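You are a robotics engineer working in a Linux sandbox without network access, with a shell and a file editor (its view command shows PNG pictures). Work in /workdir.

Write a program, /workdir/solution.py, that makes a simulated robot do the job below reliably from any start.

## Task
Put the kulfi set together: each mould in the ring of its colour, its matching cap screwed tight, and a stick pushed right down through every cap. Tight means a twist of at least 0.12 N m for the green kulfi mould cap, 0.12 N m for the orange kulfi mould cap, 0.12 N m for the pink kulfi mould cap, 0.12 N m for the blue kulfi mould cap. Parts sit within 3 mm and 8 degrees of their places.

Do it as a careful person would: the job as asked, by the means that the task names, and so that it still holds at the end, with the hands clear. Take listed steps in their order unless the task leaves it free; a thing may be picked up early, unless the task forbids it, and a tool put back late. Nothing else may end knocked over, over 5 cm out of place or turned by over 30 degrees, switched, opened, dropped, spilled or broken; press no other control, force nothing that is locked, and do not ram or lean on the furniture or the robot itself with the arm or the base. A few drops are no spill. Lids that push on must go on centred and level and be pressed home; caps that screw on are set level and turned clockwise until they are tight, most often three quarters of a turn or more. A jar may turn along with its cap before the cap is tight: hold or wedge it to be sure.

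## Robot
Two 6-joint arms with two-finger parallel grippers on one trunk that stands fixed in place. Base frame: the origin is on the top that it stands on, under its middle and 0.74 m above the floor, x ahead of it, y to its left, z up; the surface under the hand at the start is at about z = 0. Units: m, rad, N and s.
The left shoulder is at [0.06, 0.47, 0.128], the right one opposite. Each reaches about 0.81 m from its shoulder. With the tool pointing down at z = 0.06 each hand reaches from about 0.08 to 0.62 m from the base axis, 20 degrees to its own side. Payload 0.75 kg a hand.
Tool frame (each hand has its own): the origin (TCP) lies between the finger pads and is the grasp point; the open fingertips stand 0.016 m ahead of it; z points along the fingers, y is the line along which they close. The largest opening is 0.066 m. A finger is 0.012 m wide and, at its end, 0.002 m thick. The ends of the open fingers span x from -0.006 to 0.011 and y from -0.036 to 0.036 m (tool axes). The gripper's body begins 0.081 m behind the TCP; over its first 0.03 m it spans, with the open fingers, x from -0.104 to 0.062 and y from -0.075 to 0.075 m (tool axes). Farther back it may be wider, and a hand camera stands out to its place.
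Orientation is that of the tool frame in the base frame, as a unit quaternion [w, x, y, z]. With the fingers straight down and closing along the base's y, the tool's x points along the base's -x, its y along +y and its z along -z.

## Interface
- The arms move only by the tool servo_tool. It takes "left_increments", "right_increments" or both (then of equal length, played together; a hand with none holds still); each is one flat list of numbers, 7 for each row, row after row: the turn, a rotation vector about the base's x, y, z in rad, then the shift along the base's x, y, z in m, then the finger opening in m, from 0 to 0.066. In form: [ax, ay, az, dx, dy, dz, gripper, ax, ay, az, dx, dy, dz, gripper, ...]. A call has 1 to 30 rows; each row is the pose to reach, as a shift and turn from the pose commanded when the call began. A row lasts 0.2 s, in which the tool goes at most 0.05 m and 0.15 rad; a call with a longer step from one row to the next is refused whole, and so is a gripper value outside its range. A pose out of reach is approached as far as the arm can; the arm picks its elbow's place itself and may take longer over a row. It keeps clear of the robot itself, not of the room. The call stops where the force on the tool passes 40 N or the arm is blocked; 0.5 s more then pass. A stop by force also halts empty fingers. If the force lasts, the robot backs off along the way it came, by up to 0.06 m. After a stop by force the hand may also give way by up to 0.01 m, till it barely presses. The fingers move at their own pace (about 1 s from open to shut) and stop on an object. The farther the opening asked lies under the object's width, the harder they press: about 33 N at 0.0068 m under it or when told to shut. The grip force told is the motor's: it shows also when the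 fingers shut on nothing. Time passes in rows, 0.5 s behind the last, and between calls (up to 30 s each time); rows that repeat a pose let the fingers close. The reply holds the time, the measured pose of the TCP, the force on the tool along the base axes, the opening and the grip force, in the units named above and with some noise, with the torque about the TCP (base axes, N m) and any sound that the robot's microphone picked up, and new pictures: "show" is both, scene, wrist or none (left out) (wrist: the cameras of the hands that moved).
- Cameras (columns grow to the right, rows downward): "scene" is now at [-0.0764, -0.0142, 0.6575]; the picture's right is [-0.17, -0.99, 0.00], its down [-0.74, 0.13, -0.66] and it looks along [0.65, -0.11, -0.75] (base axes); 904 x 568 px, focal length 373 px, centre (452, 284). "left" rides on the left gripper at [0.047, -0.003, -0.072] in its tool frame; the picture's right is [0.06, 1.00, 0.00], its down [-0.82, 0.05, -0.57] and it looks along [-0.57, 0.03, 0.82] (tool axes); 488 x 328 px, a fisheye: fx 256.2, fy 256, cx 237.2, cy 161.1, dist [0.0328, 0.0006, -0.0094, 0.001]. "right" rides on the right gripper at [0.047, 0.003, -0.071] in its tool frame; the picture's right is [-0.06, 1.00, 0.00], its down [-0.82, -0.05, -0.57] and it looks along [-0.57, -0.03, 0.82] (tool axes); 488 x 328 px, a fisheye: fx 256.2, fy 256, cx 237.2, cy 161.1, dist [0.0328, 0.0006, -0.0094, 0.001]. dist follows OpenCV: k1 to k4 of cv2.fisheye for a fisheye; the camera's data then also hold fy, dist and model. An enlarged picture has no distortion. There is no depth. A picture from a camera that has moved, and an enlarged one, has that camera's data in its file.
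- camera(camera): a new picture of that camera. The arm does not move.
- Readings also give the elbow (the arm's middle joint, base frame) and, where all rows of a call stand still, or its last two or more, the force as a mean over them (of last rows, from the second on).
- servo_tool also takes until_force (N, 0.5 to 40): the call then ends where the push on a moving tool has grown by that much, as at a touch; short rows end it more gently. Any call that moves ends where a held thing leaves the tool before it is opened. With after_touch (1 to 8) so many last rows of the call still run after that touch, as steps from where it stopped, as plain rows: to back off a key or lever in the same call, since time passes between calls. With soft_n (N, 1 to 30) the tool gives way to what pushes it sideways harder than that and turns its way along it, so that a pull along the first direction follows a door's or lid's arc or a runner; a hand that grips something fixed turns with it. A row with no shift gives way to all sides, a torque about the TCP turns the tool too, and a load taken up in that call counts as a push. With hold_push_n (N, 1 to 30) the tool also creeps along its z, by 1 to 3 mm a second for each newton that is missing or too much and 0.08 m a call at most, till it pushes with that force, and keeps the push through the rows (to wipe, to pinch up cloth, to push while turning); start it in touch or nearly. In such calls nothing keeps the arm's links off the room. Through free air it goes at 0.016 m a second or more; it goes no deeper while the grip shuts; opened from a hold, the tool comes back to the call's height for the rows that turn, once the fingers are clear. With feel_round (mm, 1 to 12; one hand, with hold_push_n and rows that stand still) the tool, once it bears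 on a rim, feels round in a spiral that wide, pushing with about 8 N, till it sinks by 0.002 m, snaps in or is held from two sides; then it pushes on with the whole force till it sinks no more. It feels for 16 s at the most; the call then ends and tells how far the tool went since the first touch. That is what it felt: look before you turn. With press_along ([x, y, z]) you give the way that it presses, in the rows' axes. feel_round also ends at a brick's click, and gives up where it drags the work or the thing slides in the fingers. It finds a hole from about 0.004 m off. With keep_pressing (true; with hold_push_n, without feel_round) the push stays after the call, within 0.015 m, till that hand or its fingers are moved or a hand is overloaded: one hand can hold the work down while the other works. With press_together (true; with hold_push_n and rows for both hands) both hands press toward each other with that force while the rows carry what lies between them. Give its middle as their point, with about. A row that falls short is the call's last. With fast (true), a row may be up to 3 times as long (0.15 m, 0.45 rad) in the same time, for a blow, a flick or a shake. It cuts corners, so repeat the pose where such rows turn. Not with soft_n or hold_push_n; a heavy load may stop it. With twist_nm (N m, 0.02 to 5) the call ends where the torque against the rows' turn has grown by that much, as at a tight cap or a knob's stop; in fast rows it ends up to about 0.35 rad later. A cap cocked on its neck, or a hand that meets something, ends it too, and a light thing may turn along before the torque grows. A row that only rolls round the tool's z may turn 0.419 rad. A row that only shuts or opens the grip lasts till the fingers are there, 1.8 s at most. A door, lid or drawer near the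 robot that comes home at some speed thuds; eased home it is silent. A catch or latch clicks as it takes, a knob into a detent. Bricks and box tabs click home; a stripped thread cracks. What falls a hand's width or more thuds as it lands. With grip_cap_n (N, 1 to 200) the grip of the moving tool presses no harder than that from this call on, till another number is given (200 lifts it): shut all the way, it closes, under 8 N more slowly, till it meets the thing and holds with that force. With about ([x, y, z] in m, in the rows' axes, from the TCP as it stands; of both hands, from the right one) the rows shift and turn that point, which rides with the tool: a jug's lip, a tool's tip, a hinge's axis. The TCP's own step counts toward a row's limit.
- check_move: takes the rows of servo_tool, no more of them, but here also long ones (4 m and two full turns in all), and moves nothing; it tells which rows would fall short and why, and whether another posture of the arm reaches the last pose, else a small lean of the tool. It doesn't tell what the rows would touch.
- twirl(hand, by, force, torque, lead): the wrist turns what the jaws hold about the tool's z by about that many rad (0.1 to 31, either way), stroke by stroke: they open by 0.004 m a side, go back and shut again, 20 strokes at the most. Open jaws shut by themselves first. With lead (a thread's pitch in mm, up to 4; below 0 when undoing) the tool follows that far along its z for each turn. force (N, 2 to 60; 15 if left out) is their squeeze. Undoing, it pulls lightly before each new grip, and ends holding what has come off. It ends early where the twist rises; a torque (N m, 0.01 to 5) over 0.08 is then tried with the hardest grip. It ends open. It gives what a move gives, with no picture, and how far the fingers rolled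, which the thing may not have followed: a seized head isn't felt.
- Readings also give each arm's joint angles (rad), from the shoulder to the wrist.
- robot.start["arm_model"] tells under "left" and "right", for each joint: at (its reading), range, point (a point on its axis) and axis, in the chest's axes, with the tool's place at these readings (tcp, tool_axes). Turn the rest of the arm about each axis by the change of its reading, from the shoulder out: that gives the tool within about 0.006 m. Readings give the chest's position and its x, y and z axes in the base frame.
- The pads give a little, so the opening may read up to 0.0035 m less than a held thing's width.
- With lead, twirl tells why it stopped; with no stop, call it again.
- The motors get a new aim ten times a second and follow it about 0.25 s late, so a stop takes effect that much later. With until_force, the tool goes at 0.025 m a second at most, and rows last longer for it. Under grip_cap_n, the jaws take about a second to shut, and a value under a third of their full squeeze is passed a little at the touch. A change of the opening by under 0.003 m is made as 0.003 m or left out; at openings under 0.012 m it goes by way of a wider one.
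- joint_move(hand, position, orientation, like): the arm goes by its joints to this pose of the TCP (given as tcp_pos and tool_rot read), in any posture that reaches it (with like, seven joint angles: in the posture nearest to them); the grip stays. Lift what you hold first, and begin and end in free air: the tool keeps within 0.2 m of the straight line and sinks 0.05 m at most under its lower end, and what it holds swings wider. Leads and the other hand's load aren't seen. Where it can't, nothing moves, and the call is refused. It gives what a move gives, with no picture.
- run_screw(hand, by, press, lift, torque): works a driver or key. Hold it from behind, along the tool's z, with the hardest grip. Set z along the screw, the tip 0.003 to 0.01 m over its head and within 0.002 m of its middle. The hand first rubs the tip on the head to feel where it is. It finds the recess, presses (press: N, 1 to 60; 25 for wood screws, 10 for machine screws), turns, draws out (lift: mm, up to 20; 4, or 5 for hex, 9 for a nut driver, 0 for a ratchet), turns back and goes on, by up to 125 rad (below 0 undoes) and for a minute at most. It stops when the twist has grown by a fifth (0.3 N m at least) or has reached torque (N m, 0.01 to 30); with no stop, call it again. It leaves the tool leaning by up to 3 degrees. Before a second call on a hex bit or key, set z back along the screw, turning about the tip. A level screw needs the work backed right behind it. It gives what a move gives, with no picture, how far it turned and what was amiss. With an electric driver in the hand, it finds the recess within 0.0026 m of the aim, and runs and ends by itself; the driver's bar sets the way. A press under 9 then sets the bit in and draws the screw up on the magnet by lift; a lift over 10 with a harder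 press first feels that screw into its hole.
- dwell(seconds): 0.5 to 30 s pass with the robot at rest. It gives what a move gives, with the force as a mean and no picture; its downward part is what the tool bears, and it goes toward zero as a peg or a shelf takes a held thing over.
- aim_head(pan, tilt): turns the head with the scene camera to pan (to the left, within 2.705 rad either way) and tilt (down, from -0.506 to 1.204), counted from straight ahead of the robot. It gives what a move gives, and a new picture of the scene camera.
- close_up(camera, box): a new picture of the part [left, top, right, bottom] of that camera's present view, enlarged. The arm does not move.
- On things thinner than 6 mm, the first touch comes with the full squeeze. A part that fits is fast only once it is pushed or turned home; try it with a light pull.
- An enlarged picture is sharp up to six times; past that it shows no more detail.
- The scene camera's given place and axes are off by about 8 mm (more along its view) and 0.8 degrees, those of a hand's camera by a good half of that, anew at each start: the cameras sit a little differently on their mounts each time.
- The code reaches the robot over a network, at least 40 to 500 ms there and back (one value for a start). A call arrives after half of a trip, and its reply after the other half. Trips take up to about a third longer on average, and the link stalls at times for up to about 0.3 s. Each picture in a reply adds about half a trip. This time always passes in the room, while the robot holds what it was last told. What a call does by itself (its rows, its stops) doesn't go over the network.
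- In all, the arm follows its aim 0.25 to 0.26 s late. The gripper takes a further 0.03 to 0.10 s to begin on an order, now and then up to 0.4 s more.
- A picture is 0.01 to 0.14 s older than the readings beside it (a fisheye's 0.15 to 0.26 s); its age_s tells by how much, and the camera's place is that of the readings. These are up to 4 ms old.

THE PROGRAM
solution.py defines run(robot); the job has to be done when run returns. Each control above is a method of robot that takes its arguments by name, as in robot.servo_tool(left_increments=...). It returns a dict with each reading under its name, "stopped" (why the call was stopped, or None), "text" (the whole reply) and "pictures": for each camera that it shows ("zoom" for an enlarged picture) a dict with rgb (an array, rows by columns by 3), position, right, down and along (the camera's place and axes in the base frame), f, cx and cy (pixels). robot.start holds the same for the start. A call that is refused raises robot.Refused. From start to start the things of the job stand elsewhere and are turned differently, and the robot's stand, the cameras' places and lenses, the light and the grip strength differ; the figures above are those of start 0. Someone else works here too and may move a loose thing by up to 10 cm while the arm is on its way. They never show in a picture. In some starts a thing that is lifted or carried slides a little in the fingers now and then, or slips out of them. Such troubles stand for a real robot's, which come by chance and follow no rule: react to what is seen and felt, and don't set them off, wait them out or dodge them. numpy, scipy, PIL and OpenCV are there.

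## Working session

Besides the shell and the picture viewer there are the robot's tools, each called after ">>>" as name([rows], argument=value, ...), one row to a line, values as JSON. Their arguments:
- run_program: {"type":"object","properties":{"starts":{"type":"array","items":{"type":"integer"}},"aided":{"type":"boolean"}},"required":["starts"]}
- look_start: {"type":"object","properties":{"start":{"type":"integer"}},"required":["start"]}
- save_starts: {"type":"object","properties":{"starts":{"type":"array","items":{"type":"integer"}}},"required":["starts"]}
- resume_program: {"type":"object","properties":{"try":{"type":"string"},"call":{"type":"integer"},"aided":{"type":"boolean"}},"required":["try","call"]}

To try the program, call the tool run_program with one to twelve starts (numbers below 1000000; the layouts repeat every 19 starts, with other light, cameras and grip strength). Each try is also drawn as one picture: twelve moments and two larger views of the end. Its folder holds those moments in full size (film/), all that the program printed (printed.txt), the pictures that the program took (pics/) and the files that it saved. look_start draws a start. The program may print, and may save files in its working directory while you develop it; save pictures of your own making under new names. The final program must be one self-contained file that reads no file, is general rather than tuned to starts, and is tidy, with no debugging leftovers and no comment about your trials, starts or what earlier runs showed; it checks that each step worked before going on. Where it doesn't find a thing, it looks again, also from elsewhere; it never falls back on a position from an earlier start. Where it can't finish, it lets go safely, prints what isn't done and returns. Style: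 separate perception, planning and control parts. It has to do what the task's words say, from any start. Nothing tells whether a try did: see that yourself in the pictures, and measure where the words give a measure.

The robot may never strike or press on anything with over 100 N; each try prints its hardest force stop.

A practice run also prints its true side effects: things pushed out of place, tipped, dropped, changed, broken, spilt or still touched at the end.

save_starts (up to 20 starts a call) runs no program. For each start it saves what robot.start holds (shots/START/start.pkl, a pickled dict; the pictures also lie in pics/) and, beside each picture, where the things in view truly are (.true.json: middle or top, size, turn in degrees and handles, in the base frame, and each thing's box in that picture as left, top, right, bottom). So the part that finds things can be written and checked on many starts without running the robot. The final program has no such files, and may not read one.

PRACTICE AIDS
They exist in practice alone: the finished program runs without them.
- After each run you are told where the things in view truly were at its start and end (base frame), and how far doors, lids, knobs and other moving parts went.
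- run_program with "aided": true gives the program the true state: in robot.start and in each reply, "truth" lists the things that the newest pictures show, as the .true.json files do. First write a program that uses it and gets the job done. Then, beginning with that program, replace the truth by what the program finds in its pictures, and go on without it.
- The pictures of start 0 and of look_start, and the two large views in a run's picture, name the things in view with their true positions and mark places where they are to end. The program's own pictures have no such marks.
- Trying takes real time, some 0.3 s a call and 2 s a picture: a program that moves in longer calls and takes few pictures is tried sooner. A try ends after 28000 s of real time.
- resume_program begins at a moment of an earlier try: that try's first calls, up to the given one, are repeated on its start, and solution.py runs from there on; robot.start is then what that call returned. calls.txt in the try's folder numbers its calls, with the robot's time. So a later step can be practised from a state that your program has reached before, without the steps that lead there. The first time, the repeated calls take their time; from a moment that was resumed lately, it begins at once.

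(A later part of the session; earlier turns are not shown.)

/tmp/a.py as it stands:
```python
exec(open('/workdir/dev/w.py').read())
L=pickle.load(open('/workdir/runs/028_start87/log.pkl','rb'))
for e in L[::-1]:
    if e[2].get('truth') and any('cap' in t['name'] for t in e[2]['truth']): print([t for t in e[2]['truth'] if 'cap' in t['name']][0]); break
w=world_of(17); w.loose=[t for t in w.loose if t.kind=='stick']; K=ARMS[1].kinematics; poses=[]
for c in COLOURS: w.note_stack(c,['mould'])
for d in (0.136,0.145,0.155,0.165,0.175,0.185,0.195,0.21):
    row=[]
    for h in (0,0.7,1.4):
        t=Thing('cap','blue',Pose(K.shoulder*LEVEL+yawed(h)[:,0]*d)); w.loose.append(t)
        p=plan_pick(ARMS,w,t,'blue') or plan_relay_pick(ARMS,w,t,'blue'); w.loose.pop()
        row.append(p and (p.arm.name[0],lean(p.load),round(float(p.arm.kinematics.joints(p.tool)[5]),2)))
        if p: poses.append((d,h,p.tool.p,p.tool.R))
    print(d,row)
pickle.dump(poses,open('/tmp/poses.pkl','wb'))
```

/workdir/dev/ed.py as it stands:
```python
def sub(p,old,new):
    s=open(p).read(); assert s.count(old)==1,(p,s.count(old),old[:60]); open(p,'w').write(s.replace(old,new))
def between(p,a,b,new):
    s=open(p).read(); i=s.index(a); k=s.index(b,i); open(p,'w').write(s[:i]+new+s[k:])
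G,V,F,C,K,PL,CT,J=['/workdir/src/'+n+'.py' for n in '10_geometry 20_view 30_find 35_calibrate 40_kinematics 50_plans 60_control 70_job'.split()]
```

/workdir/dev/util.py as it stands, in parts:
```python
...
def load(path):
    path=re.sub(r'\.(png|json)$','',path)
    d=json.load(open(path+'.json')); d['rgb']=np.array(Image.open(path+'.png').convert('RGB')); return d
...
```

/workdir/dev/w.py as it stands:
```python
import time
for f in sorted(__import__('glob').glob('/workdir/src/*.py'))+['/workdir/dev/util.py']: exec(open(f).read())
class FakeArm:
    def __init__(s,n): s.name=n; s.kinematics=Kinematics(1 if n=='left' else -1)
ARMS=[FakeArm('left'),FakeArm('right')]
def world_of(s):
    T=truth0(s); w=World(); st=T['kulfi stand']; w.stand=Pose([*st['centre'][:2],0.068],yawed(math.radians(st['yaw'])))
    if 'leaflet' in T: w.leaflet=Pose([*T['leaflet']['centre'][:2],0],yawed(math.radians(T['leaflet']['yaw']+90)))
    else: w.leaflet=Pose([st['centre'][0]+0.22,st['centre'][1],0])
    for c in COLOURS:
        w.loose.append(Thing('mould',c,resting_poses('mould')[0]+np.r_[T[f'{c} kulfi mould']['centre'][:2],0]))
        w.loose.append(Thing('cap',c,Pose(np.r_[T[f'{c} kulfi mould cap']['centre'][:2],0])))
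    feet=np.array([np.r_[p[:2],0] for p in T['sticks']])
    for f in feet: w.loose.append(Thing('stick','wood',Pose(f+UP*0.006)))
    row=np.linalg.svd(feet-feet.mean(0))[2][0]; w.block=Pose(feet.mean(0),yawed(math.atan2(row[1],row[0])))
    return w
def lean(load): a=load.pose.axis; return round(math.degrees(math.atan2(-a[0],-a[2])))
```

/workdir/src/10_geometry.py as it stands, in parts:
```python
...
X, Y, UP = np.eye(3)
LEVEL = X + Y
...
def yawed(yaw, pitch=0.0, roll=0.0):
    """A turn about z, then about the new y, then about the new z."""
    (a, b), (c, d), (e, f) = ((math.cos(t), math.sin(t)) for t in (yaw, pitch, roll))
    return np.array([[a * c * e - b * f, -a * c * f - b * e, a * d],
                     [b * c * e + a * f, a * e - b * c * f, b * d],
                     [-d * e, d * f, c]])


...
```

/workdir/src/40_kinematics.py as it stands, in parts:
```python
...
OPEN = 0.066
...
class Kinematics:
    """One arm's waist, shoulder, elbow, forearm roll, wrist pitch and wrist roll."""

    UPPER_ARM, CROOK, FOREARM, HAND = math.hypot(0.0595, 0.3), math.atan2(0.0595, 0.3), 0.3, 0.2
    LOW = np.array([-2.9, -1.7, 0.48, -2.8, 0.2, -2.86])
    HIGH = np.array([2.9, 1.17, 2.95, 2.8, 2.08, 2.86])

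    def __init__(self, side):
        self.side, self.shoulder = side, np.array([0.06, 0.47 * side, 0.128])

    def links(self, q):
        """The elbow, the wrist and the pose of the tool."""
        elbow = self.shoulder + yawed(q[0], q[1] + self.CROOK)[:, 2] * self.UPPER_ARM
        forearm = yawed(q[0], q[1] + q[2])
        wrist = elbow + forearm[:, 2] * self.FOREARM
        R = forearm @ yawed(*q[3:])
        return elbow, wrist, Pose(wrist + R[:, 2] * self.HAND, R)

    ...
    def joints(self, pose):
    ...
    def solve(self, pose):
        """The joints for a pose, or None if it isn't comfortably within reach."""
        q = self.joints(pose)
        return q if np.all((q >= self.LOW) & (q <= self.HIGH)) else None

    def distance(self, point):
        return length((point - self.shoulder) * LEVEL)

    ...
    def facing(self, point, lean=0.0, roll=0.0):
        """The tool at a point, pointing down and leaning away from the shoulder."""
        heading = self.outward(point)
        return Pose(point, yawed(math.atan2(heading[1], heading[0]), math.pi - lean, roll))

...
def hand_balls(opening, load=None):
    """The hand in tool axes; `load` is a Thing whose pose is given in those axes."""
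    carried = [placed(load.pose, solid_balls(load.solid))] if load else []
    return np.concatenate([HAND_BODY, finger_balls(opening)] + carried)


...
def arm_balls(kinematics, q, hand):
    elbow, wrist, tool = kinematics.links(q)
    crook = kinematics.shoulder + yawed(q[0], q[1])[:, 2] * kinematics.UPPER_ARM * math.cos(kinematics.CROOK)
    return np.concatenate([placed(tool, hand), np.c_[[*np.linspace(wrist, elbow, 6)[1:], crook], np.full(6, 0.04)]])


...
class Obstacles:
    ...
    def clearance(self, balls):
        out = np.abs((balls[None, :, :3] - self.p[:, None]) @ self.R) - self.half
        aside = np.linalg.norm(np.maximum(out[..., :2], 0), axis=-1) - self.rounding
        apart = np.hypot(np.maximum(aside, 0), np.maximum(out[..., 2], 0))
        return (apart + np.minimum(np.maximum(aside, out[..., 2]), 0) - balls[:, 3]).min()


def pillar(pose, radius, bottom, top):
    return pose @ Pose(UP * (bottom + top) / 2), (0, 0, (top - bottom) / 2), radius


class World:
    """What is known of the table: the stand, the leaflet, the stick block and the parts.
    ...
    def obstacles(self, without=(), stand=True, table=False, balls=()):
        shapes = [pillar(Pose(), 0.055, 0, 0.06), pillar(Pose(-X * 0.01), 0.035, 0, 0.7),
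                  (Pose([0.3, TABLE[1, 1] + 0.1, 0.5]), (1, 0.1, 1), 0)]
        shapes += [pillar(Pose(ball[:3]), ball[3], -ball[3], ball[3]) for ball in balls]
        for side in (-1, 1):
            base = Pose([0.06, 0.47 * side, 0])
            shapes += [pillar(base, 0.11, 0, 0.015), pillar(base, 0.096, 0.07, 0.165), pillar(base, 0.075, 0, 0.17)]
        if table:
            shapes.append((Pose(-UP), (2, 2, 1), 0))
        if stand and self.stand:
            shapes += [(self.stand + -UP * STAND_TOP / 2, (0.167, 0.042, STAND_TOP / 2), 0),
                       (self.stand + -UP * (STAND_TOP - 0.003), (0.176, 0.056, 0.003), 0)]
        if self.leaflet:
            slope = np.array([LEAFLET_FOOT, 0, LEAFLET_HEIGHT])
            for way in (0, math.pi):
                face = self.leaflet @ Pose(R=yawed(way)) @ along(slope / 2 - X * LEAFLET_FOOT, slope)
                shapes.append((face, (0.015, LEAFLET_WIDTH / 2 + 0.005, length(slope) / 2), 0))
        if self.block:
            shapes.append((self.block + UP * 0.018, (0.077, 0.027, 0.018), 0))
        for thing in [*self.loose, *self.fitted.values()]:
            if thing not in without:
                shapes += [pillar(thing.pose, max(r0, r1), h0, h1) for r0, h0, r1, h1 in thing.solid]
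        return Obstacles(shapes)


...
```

```bash
cd /workdir; python - <<'E'
exec(open('dev/ed.py').read())
sub(K,'pillar(base, 0.096, 0.07, 0.165), ','')
sub(K,'''        q = self.joints(pose)
        return q if np.all((q >= self.LOW) & (q <= self.HIGH)) else None
''','''        q = self.joints(pose)
        ahead, _, height = ((pose @ self.RAIL - self.shoulder) @ yawed(q[0])).T
        clear_of_base = np.all((ahead > self.BASE_AHEAD) | (height > self.BASE_ABOVE))
        return q if clear_of_base and np.all((q >= self.LOW) & (q <= self.HIGH)) else None
''')
sub(K,'''    HIGH = np.array([2.9, 1.17, 2.95, 2.8, 2.08, 2.86])
''','''    HIGH = np.array([2.9, 1.17, 2.95, 2.8, 2.08, 2.86])
    # The corners of the gripper's rail, and the room round the shoulder that they have to keep out of.
    RAIL = np.array([(x, y, -0.085) for x in (-0.025, 0.035) for y in (-0.075, 0.075)])
    BASE_AHEAD, BASE_ABOVE = 0.125, 0.08
''')
E
python /tmp/a.py | tail -8; cat > /tmp/b.py <<'E'
exec(open('/workdir/dev/w.py').read())
out=pickle.load(open('/workdir/runs/029_start93/map.pkl','rb'))
zs=np.r_[0.2,np.linspace(0.155,0.015,29)]; O=World().obstacles(); n_=0
for name,d,h,lean,roll,t in out:
    K=Kinematics(1 if name=='left' else -1); p=K.shoulder*LEVEL+yawed(-h*K.side)[:,0]*d
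    m=re.search(r'fall short: row (\d+)',t)
    if not m or 'meet' not in t: continue
    for z in zs[int(m[1])-1:]:
        P=K.facing(p+UP*z,lean,roll); q=K.solve(P); n_+=1
        if q is not None and O.clearance(arm_balls(K,q,hand_balls(OPEN)))>0.006: print(name,d,h,lean,roll,round(z,3)); break
print(n_)
E
python /tmp/b.py; (ALL=1 python dev/f2.py 0 1 2 3 4 5 6 7 8 > /tmp/f2a.txt & ALL=1 python dev/f2.py 9 10 11 12 13 14 15 16 17 18 > /tmp/f2b.txt; wait); cat /tmp/f2a.txt /tmp/f2b.txt | cut -c1-330
```

```text
0.136 [('r', -17, 0.0), ('r', -17, 0.0), ('r', -17, 0.0)]
0.145 [('r', -10, 0.0), ('r', -10, 0.0), ('r', -10, 0.0)]
0.155 [('r', -10, 0.0), ('r', -10, 0.0), ('r', -10, 0.0)]
0.165 [('r', 0, 0.0), ('r', 0, 0.0), ('r', 0, 0.0)]
0.175 [('r', 0, 0.0), ('r', 0, 0.0), ('r', 0, 0.0)]
0.185 [('r', 0, 0.0), ('r', 0, 0.0), ('r', 0, 0.0)]
0.195 [('r', 0, 0.0), ('r', 0, 0.0), ('r', 0, 0.0)]
0.21 [('r', 0, 0.0), ('r', 0, 0.0), ('r', 0, 0.0)]
3432
0 [0.408, 0.475, 0.537, 0.472] gm:relayr180(0.12,0.08)L180>0[5.2] om:L180>0[5.2] pm:L180>10[6.0] bm:R180>0[5.3] gc:relayl0(0.12,0.08)R0[4.1] oc:R0[4.8] pc:R0[5.5] bc:L0[4.7] gs:R0[1.5] os:R0[1.6] ps:R17[2.9] bs:L0[0.0] 17
1 [0.417, 0.495, 0.504, 0.455] gm:R180>24[6.9] om:L180>0[5.2] pm:L180>10[6.1] bm:R180>0[5.2] gc:relayl0(0.14,0.08)R0[4.2] oc:R0[5.0] pc:relayr0(0.14,0.08)L0[5.1] bc:relayl10(0.12,0.10)L0[4.6] gs:R0[1.6] os:R0[1.6] ps:L0[2.0] bs:L10[1.2] 16
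2 [0.493, 0.55, 0.511, 0.445] gm:R180>0[5.4] om:L180>17[6.6] pm:L180>0[5.2] bm:relayr180(0.10,-0.12)L-170>0[5.7] gc:L0[4.9] oc:relayr10(0.10,0.12)L0[5.5] pc:R0[5.1] bc:relayl10(0.10,-0.12)R0[4.5] gs:L0[1.6] os:L17[2.8] ps:R10[2.3] bs:R0[0.0] 17
3 [0.5, 0.558, 0.504, 0.438] gm:R170>0[6.4] om:L180>10[6.2] pm:L180>0[5.2] bm:relayr180(0.14,-0.00)L180>0[5.2] gc:L0[5.0] oc:relayr0(0.14,-0.00)L0[5.7] pc:R0[5.1] bc:relayl0(0.14,-0.00)R0[4.5] gs:L0[2.2] os:L17[2.8] ps:R0[2.4] bs:R0[0.0] 18
4 [0.52, 0.543, 0.498, 0.462] gm:R180>0[5.7] om:L180>10[6.0] pm:L180>0[5.2] bm:relayr180(0.10,-0.12)L-170>0[5.8] gc:L0[5.3] oc:R0[5.4] pc:R0[5.0] bc:relayl10(0.10,-0.12)R0[4.6] gs:L10[2.5] os:R17[3.0] ps:R0[1.8] bs:R0[0.0] 16
5 [0.426, 0.487, 0.495, 0.421] gm:R180>0[5.3] om:L180>10[6.0] pm:L180>0[5.2] bm:R180>24[6.9] gc:L0[4.3] oc:relayr0(0.12,-0.10)L0[5.4] pc:R0[5.0] bc:relayl0(0.12,-0.10)R0[4.3] gs:L0[1.8] os:L0[1.7] ps:R0[1.6] bs:R0[0.0] 15
6 drag orange [-0.028 -0.023] moved [-0.026 -0.024 -0.044] [0.322, 0.397, 0.474, 0.552] gm:relayr180(0.28,-0.00)L180>0[5.3] om:L180>0[5.3] pm:L180>0[5.2] bm:R180>24[7.0] gc:relayl0(0.14,0.08)R0[3.2] oc:relayr-17(0.14,0.08)R0[4.0] pc:R0[4.8] bc:relayl0(0.14,0.08)R0[5.5] gs:R0[1.7] os:R0[1.7] ps:R0[1.7] bs:R17[2.1] 23
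7 [0.499, 0.539, 0.473, 0.412] gm:R180>0[5.4] om:L180>10[6.3] pm:L180>0[5.2] bm:relayr-170(0.14,0.04)L180>0[5.2] gc:L0[5.0] oc:R0[5.4] pc:R0[4.8] bc:relayl0(0.14,0.06)R0[4.1] gs:L10[2.4] os:R10[3.0] ps:R0[1.6] bs:R0[0.0] 16
8 drag green [-0.059  0.01 ] moved [-0.027  0.004  0.271] [0.552, 0.55, 0.488, 0.432] gm:R180>10[6.0] om:L180>10[6.1] pm:L180>0[5.2] bm:relayr180(0.14,0.02)L180>0[5.2] gc:L0[5.5] oc:R0[5.5] pc:R0[4.9] bc:relayl0(0.14,0.06)R0[4.3] gs:L17[3.0] os:R17[3.0] ps:R0[1.7] bs:R0[0.0] 18
9 [0.553, 0.49, 0.422, 0.359] gm:R180>10[6.2] om:L180>0[5.2] pm:L180>0[5.2] bm:relayr180(0.16,-0.00)L180>0[5.2] gc:L0[5.5] oc:R0[4.9] pc:R0[4.2] bc:relayl0(0.16,-0.00)R0[3.6] gs:R17[2.9] os:R0[1.5] ps:R0[1.5] bs:R0[0.0] 16
10 [0.524, 0.456, 0.39, 0.331] gm:R180>0[5.3] om:L180>0[5.2] pm:L180>0[5.2] bm:relayr180(0.12,0.06)L180>0[5.3] gc:L0[5.2] oc:relayr-10(0.14,0.08)R0[4.6] pc:R0[3.9] bc:relayl0(0.14,0.08)R0[3.3] gs:R10[2.4] os:R0[1.6] ps:R0[1.7] bs:R0[0.0] 18
11 [0.551, 0.497, 0.427, 0.362] gm:R180>10[6.1] om:L180>0[5.6] pm:L180>0[5.2] bm:relayr180(0.12,0.08)L180>0[5.3] gc:L0[5.6] oc:R0[5.0] pc:R0[4.3] bc:relayl0(0.12,0.08)R0[3.6] gs:R17[3.7] os:R0[1.7] ps:R0[1.7] bs:R0[0.0] 16
12 [0.398, 0.47, 0.47, 0.398] gm:R180>0[5.3] om:L180>10[6.3] pm:L180>0[5.2] bm:R170>24[8.1] gc:L0[4.1] oc:R0[5.5] pc:R0[4.7] bc:relayl17(0.06,-0.16)R0[4.1] gs:L0[1.7] os:L0[1.7] ps:R0[1.6] bs:R0[0.1] 13
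13 [0.484, 0.523, 0.469, 0.425] gm:R180>0[5.3] om:L180>0[5.5] pm:L180>0[5.2] bm:relayr180(0.10,0.08)L180>0[5.3] gc:L0[4.8] oc:R0[5.2] pc:R0[4.7] bc:relayl0(0.10,0.10)R0[4.6] gs:L0[1.6] os:R10[2.5] ps:R0[1.6] bs:R0[0.0] 18
14 drag green [-0.013  0.015] moved [-0.005  0.014  0.065] [0.554, 0.527, 0.462, 0.403] gm:R180>10[6.1] om:L180>0[5.2] pm:L180>0[5.2] bm:relayr180(0.12,-0.06)L180>0[5.4] gc:L0[5.6] oc:R0[5.3] pc:R0[4.6] bc:relayl0(0.12,-0.06)R0[4.7] gs:L17[3.1] os:R10[2.2] ps:R0[1.6] bs:R0[0.0] 20
15 [0.502, 0.481, 0.413, 0.35] gm:R156>0[7.2] om:L170>0[6.2] pm:L163>0[6.6] bm:relayr-170(0.10,0.12)L180>0[5.2] gc:L0[5.1] oc:R0[4.8] pc:relayr-10(0.16,-0.00)R0[4.1] bc:relayl0(0.16,-0.00)R0[3.5] gs:R17[3.2] os:R0[1.7] ps:R0[1.7] bs:R0[0.0] 19
16 [0.508, 0.549, 0.482, 0.419] gm:R180>0[5.3] om:L180>10[6.8] pm:L180>0[5.2] bm:relayr180(0.14,-0.00)L180>0[5.2] gc:L0[5.1] oc:R0[5.5] pc:relayr-10(0.16,0.04)R0[4.8] bc:relayl0(0.16,0.04)R0[4.2] gs:L10[2.3] os:R17[3.1] ps:R0[1.5] bs:R0[0.0] 19
17 [0.528, 0.559, 0.488, 0.42] gm:R180>0[5.4] om:L180>10[6.3] pm:L180>0[5.2] bm:relayr180(0.14,0.06)L180>0[5.2] gc:L0[5.3] oc:relayr-10(0.14,0.06)R0[5.6] pc:R0[6.3] bc:relayl0(0.14,0.06)R0[4.2] gs:L10[2.3] os:R17[2.9] ps:R0[1.5] bs:R0[0.0] 18
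18 [0.468, 0.498, 0.426, 0.356] gm:R180>0[5.3] om:L180>0[5.3] pm:L180>0[5.2] bm:relayr-148(0.06,0.20)L180>0[5.2] gc:L0[4.7] oc:R0[5.3] pc:R0[4.4] bc:relayl0(0.10,0.10)R0[3.9] gs:L0[1.7] os:R0[1.8] ps:R0[1.7] bs:R0[0.0] 16
```

```bash
cd /workdir; for s in 81:320 84:188 80:409; do n=${s#*:}; echo "=== $s"; grep -B5 -A32 "^#$n (setback" runs/028_start${s%:*}/printed.txt | grep -v -E "headopening|stack |checkpoint" | cut -c1-200 | head -22; done
```

```text
=== 81:320
#316 grasped right orange cap pad [ 1.2 -0.  12.2] lean (0.2, -0.1) gap 0.0515 q [ 0.36 -0.11  2.49  0.01  0.76  0.07] lead [ 3.5 -4.5  0.3 -1.3 -1.2  4.6] est [ 2.  -7.2 -6.1  7.7  2.2  3. ]
#319   see orange cap OK moved [-0.1 -0.2  1.9] turn 1.4 sup 0.13 share 1.00 err ([-3.5, -1.0, -2.8], 'tilt', 1.4, 1)
#319   in hand right orange cap pad [ 1.4 -0.1 10.4] lean (-0.9, 0.8) gap 0.0515
#319 put_down [ 120. -100.    0.]
   # 320 servo_tool ['heard: thud', 'stopped in row 6 (right hand): the held thing left the tool; the commanded pose is now the measured one']
#320 (setback in) fit_cap aim_along ['fit_cap', 'start_cap', 'fetch', 'pass_on', 'put_down', 'move', 'travel', 'travel', 'glide', 'aim_along']
Setback: stopped in row 6 (right hand): the held thing left the tool; the commanded pose is now the measured one
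#320 withdraw
#327   stand [293.7   6.5  68. ] -97.4
#328 parts ['ws^170,70', 'ws^176,-2', 'ws^177,32', 'ws^167,106', 'oc^324,-369', 'pc^171,-259', 'bc^240,265'] done 5 fitted 5 leaflet [532. -40.   0.] [0.527, -0.045, 0.133] block [167.4  53.1   0. ]
#328 ==== DO fit_cap orange t 533.6 real 2039
#333   see orange cap OK moved [-2.5 -0.3 -2.5] turn 0.0 sup 0.15 share 1.00 err ([-3.7, -1.4, -4.2], 'tilt', 0.2, 0)
#336   see orange cap OK moved [-0.   0.2  0.6] turn 0.1 sup 0.14 share 1.00 err ([-3.8, -1.2, -3.6], 'tilt', 0.2, 0)
#338 grasped right orange cap pad [ 1.5 -0.  11.5] lean (0.4, -0.0) gap 0.0499 q [ 0.37  0.03  2.32  0.01  0.79 -0.02] lead [-2.3 -5.8 -1.5  1.7  0.3  0.8] est [ 2.2 -5.  -1.9 -3.6  5.6  1.6]
#341   see orange cap OK moved [-0.  -0.3  1.8] turn 1.7 sup 0.13 share 1.00 err ([-3.2, -1.3, -3.0], 'tilt', 0.9, 0)
#341   in hand right orange cap pad [ 1.7 -0.2  9.7] lean (-0.9, 1.1) gap 0.0497
#341 put_down [ 120. -100.    0.]
#345   see orange cap OK moved [-0.4  1.3 -1.3] turn 1.3 sup 0.13 share 1.00 err ([-2.9, 0.5, -0.9], 'tilt', 1.6, 1)
#345   in hand right orange cap pad [ 0.3 -0.1 11. ] lean (-2.2, 1.2) gap 0.0491
#346 releasing orange cap [120.1 -98.4   1.2] tilt 0.6 z 20.7 xy [119.9 -97.8] q6 -0.38 F [-0.3 -0.1  2.2] T [-0.05  0.04  0.02] gap 0.0491
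#348 released right
#355   see orange cap OK moved [ 1.  -2.4 -4.3] turn 0.1 sup 0.12 share 1.00 err ([-3.0, -2.4, -4.1], 'tilt', 0.1, 0)
=== 84:188
#184 grasped left pink mould pad [ 2.5  0.  -0.3] lean (179.9, -0.1) gap 0.0433 q [-0.56  0.37  1.71  0.    1.06 -0.02] lead [ 0.8 -9.8 -0.2 -0.6 -5.7  5.9] est [-3.6 -6.  -8.1 -2.5 -4.7 -0.8]
#187   see pink mould OK moved [ 1.4 -0.7 -0.4] turn 0.6 sup 0.20 share 1.00 err ([-4.2, -0.5, -2.2], 'tilt', 0.7, 179)
#187   in hand left pink mould pad [0.9 0.2 0. ] lean (-179.5, 0.0) gap 0.0432
#187 handover
   # 188 servo_tool ['heard: thud, thud', 'stopped in row 7 (left hand): the held thing left the tool; the commanded pose is now the measured one']
#188 (setback in) fit_mould aim_along ['fit_mould', 'seat_mould', 'fetch', 'pass_on', 'hand_over', 'move', 'travel', 'travel', 'glide', 'aim_along']
Setback: stopped in row 7 (left hand): the held thing left the tool; the commanded pose is now the measured one
#188 withdraw
#195   stand [397.8 -71.1  68. ] -96.9
#196 parts ['ws^224,-51', 'ws^256,13', 'ws^240,-18', 'ws^208,-84', 'gc^174,115', 'oc^295,-443', 'pmL566,217', 'pc^211,-173', 'bmv386,-433', 'bc^146,274'] done 2 fitted 2 leaflet [660. -96.   0.] [0.65
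#196 ==== DO fit_mould pink t 372.6 real 1408
#201   see pink mould OK moved [ 2.8 -1.5 -0.3] turn 5.4 sup 0.22 share 1.00 err ([-3.9, -0.4, -1.1], 'tilt', 89.7, 92)
#204   see pink mould OK moved [-0.5  0.4  0.6] turn 0.8 sup 0.18 share 1.00 err ([-4.4, -0.0, -0.3], 'tilt', 88.9, 92)
#206 grasped left pink mould pad [ 3.   0.  -0.5] lean (-80.1, -0.1) gap 0.041 q [-0.38  0.81  1.03 -0.25  1.2   0.43] lead [ -7.7 -11.6  -1.5  -1.6  -0.9  -1.8] est [-4.2 -3.3 -7.  -1.  -5.7 -1.7]
#209   see pink mould OK moved [ 2.  -1.3 -0.2] turn 1.2 sup 0.14 share 1.00 err ([-2.8, -1.3, -1.3], 'tilt', 89.1, 91)
#209   in hand left pink mould pad [0.7 0.5 0. ] lean (-80.9, -1.0) gap 0.0409
#209 handover
#209 put_down [ 89.2 -29.4  17.6]
#213   see pink mould OK moved [-0.2 -0.2 -0.1] turn 0.1 sup 0.14 share 0.99 err ([-6.3, -1.8, -2.6], 'tilt', 84.1, 84)
#213   in hand left pink mould pad [0.5 0.5 0.2] lean (-80.8, -1.0) gap 0.0409
#214 releasing pink mould [ 88.8 -29.3  17.2] tilt 84.1 z 23.2 xy [137.4  -1.1] q6 1.28 F [-0.4 -0.9  1.4] T [ 0.06 -0.03  0.01] gap 0.0409
#216 released left
=== 80:409
#399 twisted orange cap (14, 2.8) False z 132.0 xy [384.8 -32.6] q6 2.79 F [-5.6 -7.3 -0.9] T [ 0.1  -0.01 -0.02] gap 0.0376
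#404   trim 0.8
#405   sink 19.5 z 131.9 xy [383.9 -32.7] q6 -2.18 F [-4.7 -5.3  2.6] T [ 0.07 -0.04 -0.03] gap 0.0376 tip 
#408   press 29 z 131.6 xy [384.  -32.2] q6 -2.18 F [ 2.5  2.7 35.7] T [0.36 0.03 0.07] gap 0.0376
   # 409 servo_tool ['stopped in row 8 (right hand): the force on the tool passed its limit at 40 N (the readings are from after the stop); the commanded pose is now the measured one']
#409 (setback in) fit_cap aim_along ['fit_cap', 'tighten_cap', '<genexpr>', '<genexpr>', 'twist_cap', 'roll', 'aim_along']
Setback: stopped in row 8 (right hand): the force on the tool passed its limit at 40 N (the readings are from after the stop); the commanded pose is now the measured one
#409 withdraw
#415   stand [394.5 -71.8  68. ] -74.0
#416 parts ['ws^196,-16', 'ws^187,18', 'ws^216,-84', 'ws^207,-51', 'pc^238,-381', 'bc^269,338'] done 5 fitted 6 leaflet [660.  16.   0.] [0.648, 0.018, 0.133] block [199.8 -31.1   0. ]
#416 ==== DO fit_cap pink t 736.5 real 2624
#421   see pink cap OK moved [-1.4  3.9 -0.3] turn 0.1 sup 0.15 share 1.00 err ([1.5, 1.3, -1.5], 'tilt', 0.2, 0)
#424   see pink cap OK moved [-0.3 -0.1  0.6] turn 0.1 sup 0.15 share 1.00 err ([1.2, 1.3, -0.9], 'tilt', 0.2, 0)
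#426 grasped right pink cap pad [ 1.7 -0.  11.9] lean (0.0, -0.1) gap 0.0499 q [ 0.47 -0.22  2.6   0.    0.76 -0.  ] lead [-1.1 -2.4 -1.8  0.9 -3.9  2.7] est [ -0.8  -9.3 -10.    7.3  -3.3   6.8]
#429   see pink cap OK moved [0.4 0.2 0.8] turn 2.0 sup 0.14 share 0.99 err ([0.7, 0.6, -1.2], 'tilt', 2.5, 1)
#429   in hand right pink cap pad [ 1.3  0.  11.1] lean (-1.9, 0.4) gap 0.0499
#433   see pink cap OK moved [-0.1  0.1 -0.2] turn 0.6 sup 0.12 share 0.99 err ([2.2, -1.0, -2.2], 'tilt', 2.3, 1)
#433   in hand right pink cap pad [ 1.2 -0.1 11.3] lean (-2.3, 0.0) gap 0.0499
#433   ring pink OK shift [-0.2  0.  -0. ] sup 0.544 42.0 42 0.0
#433   opening 0.0203 score 0.47 [ 406.2 -111.6  112. ] [ 0.8 -1.4  0. ]
#440   ring pink OK shift [0.5 0.2 0.1] sup 0.498 48.0 48 0.0
#446   trim 0.4
```

```bash
cd /workdir; cat > dev/stats.py <<'E'
import glob,re,sys,pickle,numpy as np,collections
np.set_printoptions(suppress=True,linewidth=200,precision=1)
num=lambda s:np.array([float(x) for x in re.findall(r'-?\d+\.?\d*',s)])
walk,strokes,tot,miss,trims,press,sinks,ringsup,opens,sup=[],[],[],[],[],[],[],[],collections.defaultdict(list),collections.defaultdict(list)
for d in sorted(glob.glob(sys.argv[1]+'_start*')):
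    cur=None; last=None; ns=0; kind=''
    for l in open(d+'/printed.txt'):
        if '==== DO' in l:
            kind=l.split()[3]; cur=[]; strokes.append(cur); ns=0
        m=re.match(r'#\d+   press (\d+) z \S+ xy \[(.*?)\].*F \[(.*?)\]',l)
        if m: last=num(m[2]); press.append((int(m[1]),num(m[3])[2]))
        m=re.match(r'#\d+ twisted \w+ cap \((\d+).*?\) (True|False) z ([\d.]+) xy \[(.*?)\] q6 (-?[\d.]+)',l)
        if m:
            w=np.linalg.norm(num(m[4])-last); walk.append(w); cur.append(m[2][0])
            if w>5: print('walk',d[-7:],l[:150].strip(),round(w,1))
        m=re.search(r'mouth miss \[(.*?)\] true \(array\(\[(.*?)\]\), (\d+), (\d+)',l)
        if m: miss.append(np.r_[num(m[1]),num(m[2]),float(m[3])])
        m=re.search(r'trim (\S+)',l)
        if m: trims.append(float(m[1]))
        if kind=='fit_stick' and '  sink -18' in l: print('stick retry',d[-7:],l[:120].strip())
        m=re.search(r'ring \w+ (OK|NO) shift \[(.*?)\] sup (\S+)',l)
        if m:
            ringsup.append(float(m[3]))
            if m[1]=='NO' or np.linalg.norm(num(m[2]))>5: print('ring',d[-7:],l[:120].strip())
        m=re.search(r'  opening (\S+) score (\S+)',l)
        if m: opens[m[1]].append(float(m[2]))
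        m=re.search(r'see (\w+ )?(\w+) OK.*sup (\S+) share (\S+)',l)
        if m: sup[m[2]].append((float(m[3]),float(m[4])))
pc=lambda a:np.percentile(a,[0,5,50,95,100],axis=0).T
print(collections.Counter(''.join(s) for s in strokes if s))
print('walk',pc(walk),'trim',pc(trims)); print('press',pc([p for f,p in press if f>20]))
if miss: print('cap miss (own xyz, true xyz, tilt)\n',pc(miss))
print('ring sup',pc(ringsup)*100,{k:pc(v)*100 for k,v in opens.items()}); print({k:pc(v)*100 for k,v in sup.items()})
E
python dev/stats.py runs/028; python - <<'E'
import pickle,glob
for d in sorted(glob.glob('/workdir/runs/028_start*')):
    L=pickle.load(open(d+'/log.pkl','rb'))
    T=next(e[2]['truth'] for e in L[::-1] if e[2].get('truth') and sum('kulfi' in t['name'] for t in e[2]['truth'])>=12)
    print(d[-7:],[(t['name'].split()[-1][0],t['tilt']) for t in T if 'kulfi' in t['name'] and t['tilt']>0])
E
```

```text
walk start80 #331 twisted green cap (29, 2.18) True z 131.2 xy [368.4  43.9] q6 -0.48 F [ 0.  -1.1  1.3] T [-0.1  -0.03 -0.09] gap 0.0362 6.5
walk start80 #471 twisted pink cap (29, 2.18) True z 130.0 xy [ 401.7 -102.8] q6 1.95 F [-1.1  0.4  0.9] T [ 0.08  0.03 -0.09] gap 0.0358 9.8
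walk start81 #411 twisted orange cap (29, 2.18) True z 130.9 xy [307.1  42.5] q6 -0.34 F [ 1.9 -2.2  1.4] T [ 0.05  0.05 -0.1 ] gap 0.0359 8.3
walk start81 #476 twisted pink cap (29, 2.18) True z 131.4 xy [284.8 -26.6] q6 2.05 F [1.4 1.9 1.8] T [-0.1  -0.04 -0.04] gap 0.0348 7.0
walk start81 #488 twisted pink cap (29, 2.18) True z 131.7 xy [281.7 -25.4] q6 -0.99 F [1.4 0.8 2.9] T [ 0.   -0.03 -0.08] gap 0.0348 10.3
walk start81 #584 twisted blue cap (29, 2.18) False z 131.3 xy [ 273.3 -105. ] q6 2.17 F [-1.7 -3.   0.2] T [ 0.08 -0.04 -0.07] gap 0.0359 6.5
walk start82 #455 twisted orange cap (29, 2.18) True z 131.0 xy [ 338.  -174.6] q6 -1.53 F [0.5 0.4 1.1] T [ 0.02  0.04 -0.05] gap 0.0357 8.0
walk start83 #313 twisted green cap (29, 2.18) False z 130.7 xy [369.2  76.2] q6 2.17 F [ 0.3 -0.1  3.7] T [-0.07  0.06 -0.05] gap 0.0359 12.9
walk start83 #320 twisted green cap (29, 2.18) True z 130.6 xy [364.5  69.7] q6 -0.24 F [-1.5  2.2  0.3] T [-0.11  0.02 -0.09] gap 0.0359 7.5
walk start84 #478 twisted orange cap (29, 2.18) True z 131.2 xy [394.8 -19.4] q6 -1.02 F [3.3 3.8 3.1] T [-0.02 -0.03 -0.05] gap 0.036 14.2
walk start85 #315 twisted green cap (29, 2.18) False z 131.1 xy [366.1  14.2] q6 2.17 F [-3.2  4.9 -0.3] T [ 0.02  0.06 -0.02] gap 0.0363 17.5
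walk start85 #395 twisted orange cap (29, 2.18) True z 130.1 xy [337.9 -64.4] q6 -1.16 F [1.4 0.8 2.3] T [-0.12  0.   -0.07] gap 0.0363 5.5
walk start85 #453 twisted pink cap (29, 2.18) False z 130.5 xy [ 329.1 -144.9] q6 2.17 F [-3.1 -3.1 -0.8] T [-0.01 -0.08 -0.07] gap 0.0356 6.9
walk start86 #325 twisted green cap (29, 2.18) True z 131.1 xy [301.1  -0.9] q6 -0.46 F [-1.5  2.5 -1.3] T [-0.02 -0.08 -0.07] gap 0.0355 9.4
walk start86 #421 twisted pink cap (29, 2.18) False z 130.9 xy [ 291.8 -153.8] q6 2.17 F [-2.4 -4.4  0.3] T [-0.01  0.02 -0.02] gap 0.0357 6.2
walk start86 #710 twisted orange cap (29, 2.18) False z 131.0 xy [287.7 -72. ] q6 2.17 F [-2.6 -3.1 -0.8] T [-0.05 -0.02  0.03] gap 0.0349 8.1
walk start86 #721 twisted orange cap (29, 2.18) True z 130.9 xy [291.3 -72. ] q6 -1.00 F [1.  1.9 1.9] T [-0.05  0.04 -0.03] gap 0.0349 6.6
walk start86 #730 twisted orange cap (29, 2.18) True z 130.8 xy [289.4 -70.5] q6 -0.92 F [-0.8 -2.7  0. ] T [ 0.08 -0.04 -0.04] gap 0.0349 8.3
walk start87 #461 twisted pink cap (29, 2.18) True z 131.3 xy [ 335.  -141.6] q6 -0.82 F [ 0.  -1.   0.6] T [ 0.05 -0.04 -0.08] gap 0.036 9.8
walk start87 #542 twisted blue cap (29, 2.18) False z 131.4 xy [ 323.5 -221.8] q6 2.17 F [1.  1.1 3.3] T [-0.02  0.06 -0.04] gap 0.0357 6.1
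walk start89 #310 twisted green cap (29, 2.18) False z 130.6 xy [317.9  55.5] q6 2.17 F [-1.8  1.8  1.8] T [-0.01  0.07 -0.05] gap 0.0354 10.6
walk start89 #319 twisted green cap (29, 2.18) True z 130.5 xy [317.  52.] q6 -0.46 F [-1.2  1.7  0.8] T [-0.07  0.05 -0.06] gap 0.0356 9.2
walk start89 #465 twisted pink cap (29, 2.18) False z 130.4 xy [340.6 -96. ] q6 2.17 F [-3.9 -4.4 -0.1] T [ 0.03 -0.07  0.04] gap 0.0364 8.5
walk start89 #585 twisted blue cap (29, 2.18) True z 130.2 xy [ 363.1 -177.9] q6 0.90 F [-1.  -1.6  1.5] T [ 0.1  -0.03 -0.12] gap 0.0356 5.2
walk start90 #445 twisted orange cap (29, 2.18) False z 131.5 xy [368.6 -48.9] q6 2.16 F [-3.3 -4.1  0.2] T [ 0.   -0.07 -0.08] gap 0.0369 13.9
walk start90 #454 twisted orange cap (29, 2.18) True z 131.5 xy [371.8 -49.1] q6 -0.89 F [1.1 0.7 1.3] T [-0.09  0.02 -0.11] gap 0.0369 11.6
walk start90 #518 twisted pink cap (29, 2.18) False z 131.4 xy [ 368.3 -130.7] q6 2.17 F [-1.9 -1.4 -0.1] T [ 0.02 -0.09 -0.04] gap 0.0361 10.8
walk start92 #337 twisted green cap (29, 2.18) True z 130.4 xy [375.3  67.3] q6 -0.53 F [-1.6  2.1 -0.2] T [-0.04 -0.02 -0.06] gap 0.0361 7.6
walk start92 #390 twisted orange cap (29, 2.18) True z 131.1 xy [367.  -16.4] q6 2.16 F [1.6 2.5 4. ] T [-0.07  0.12  0.01] gap 0.0361 5.2
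walk start92 #397 twisted orange cap (29, 2.18) True z 131.9 xy [354.9  -5.9] q6 -1.12 F [-4.2 -6.5 -1. ] T [ 0.03 -0.06 -0.09] gap 0.036 11.2
walk start92 #521 twisted blue cap (29, 2.18) True z 131.5 xy [ 355.3 -167. ] q6 -0.96 F [-0.2  0.2  0.3] T [-0.03  0.06 -0.1 ] gap 0.0363 6.5
walk start93 #429 twisted pink cap (29, 2.18) False z 131.1 xy [358.5 -80.3] q6 2.16 F [-3.8 -4.7 -1.3] T [ 0.05 -0.08 -0.06] gap 0.0364 16.5
Counter({'FFTT': 28, 'FTT': 17, 'F': 1, 'TT': 1})
walk [ 0.1  0.3  1.7 10.5 17.5] trim [0.1 0.2 0.6 1.  1. ]
press [23.1 25.7 29.2 32.9 37.3]
cap miss (own xyz, true xyz, tilt)
 [[-0.6 -0.4  0.1  0.7  0.8]
 [-0.8 -0.7  0.   0.6  0.7]
 [ 1.7  2.8  6.6  8.2  9.9]
 [ 0.   0.   1.   2.   2. ]
 [-2.  -1.   0.   1.   1. ]
 [65.  66.  70.  71.8 73. ]
 [ 0.   0.   0.   1.   3. ]]
ring sup [ 8.3 14.2 27.5 56.1 92.8] {'0.0203': array([34. , 38. , 48. , 57.2, 59. ]), '0.005': array([28., 44., 51., 62., 64.])}
{'mould': array([[  9.,  12.,  15.,  21.,  22.],
       [ 81.,  94., 100., 100., 100.]]), 'cap': array([[  8.,  12.,  14.,  15.,  15.],
       [ 96.,  99., 100., 100., 100.]]), 'stick': array([[  4.,   6.,  10.,  14.,  17.],
       [ 91.,  94.,  98., 100., 100.]])}
start80 [('s', 2), ('s', 3)]
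start81 [('s', 2), ('s', 1)]
start82 [('s', 2), ('s', 2)]
start83 [('s', 2), ('s', 2), ('s', 1)]
start84 [('s', 1), ('s', 1), ('s', 2)]
start85 [('s', 3), ('s', 2), ('s', 2)]
start86 [('s', 1), ('s', 1), ('s', 3)]
start87 [('s', 1), ('s', 2)]
start89 [('s', 1), ('s', 2), ('s', 1)]
start90 [('s', 1), ('s', 2)]
start92 [('s', 2), ('s', 2), ('s', 3), ('s', 2)]
start93 [('s', 2), ('s', 1), ('s', 2)]
```

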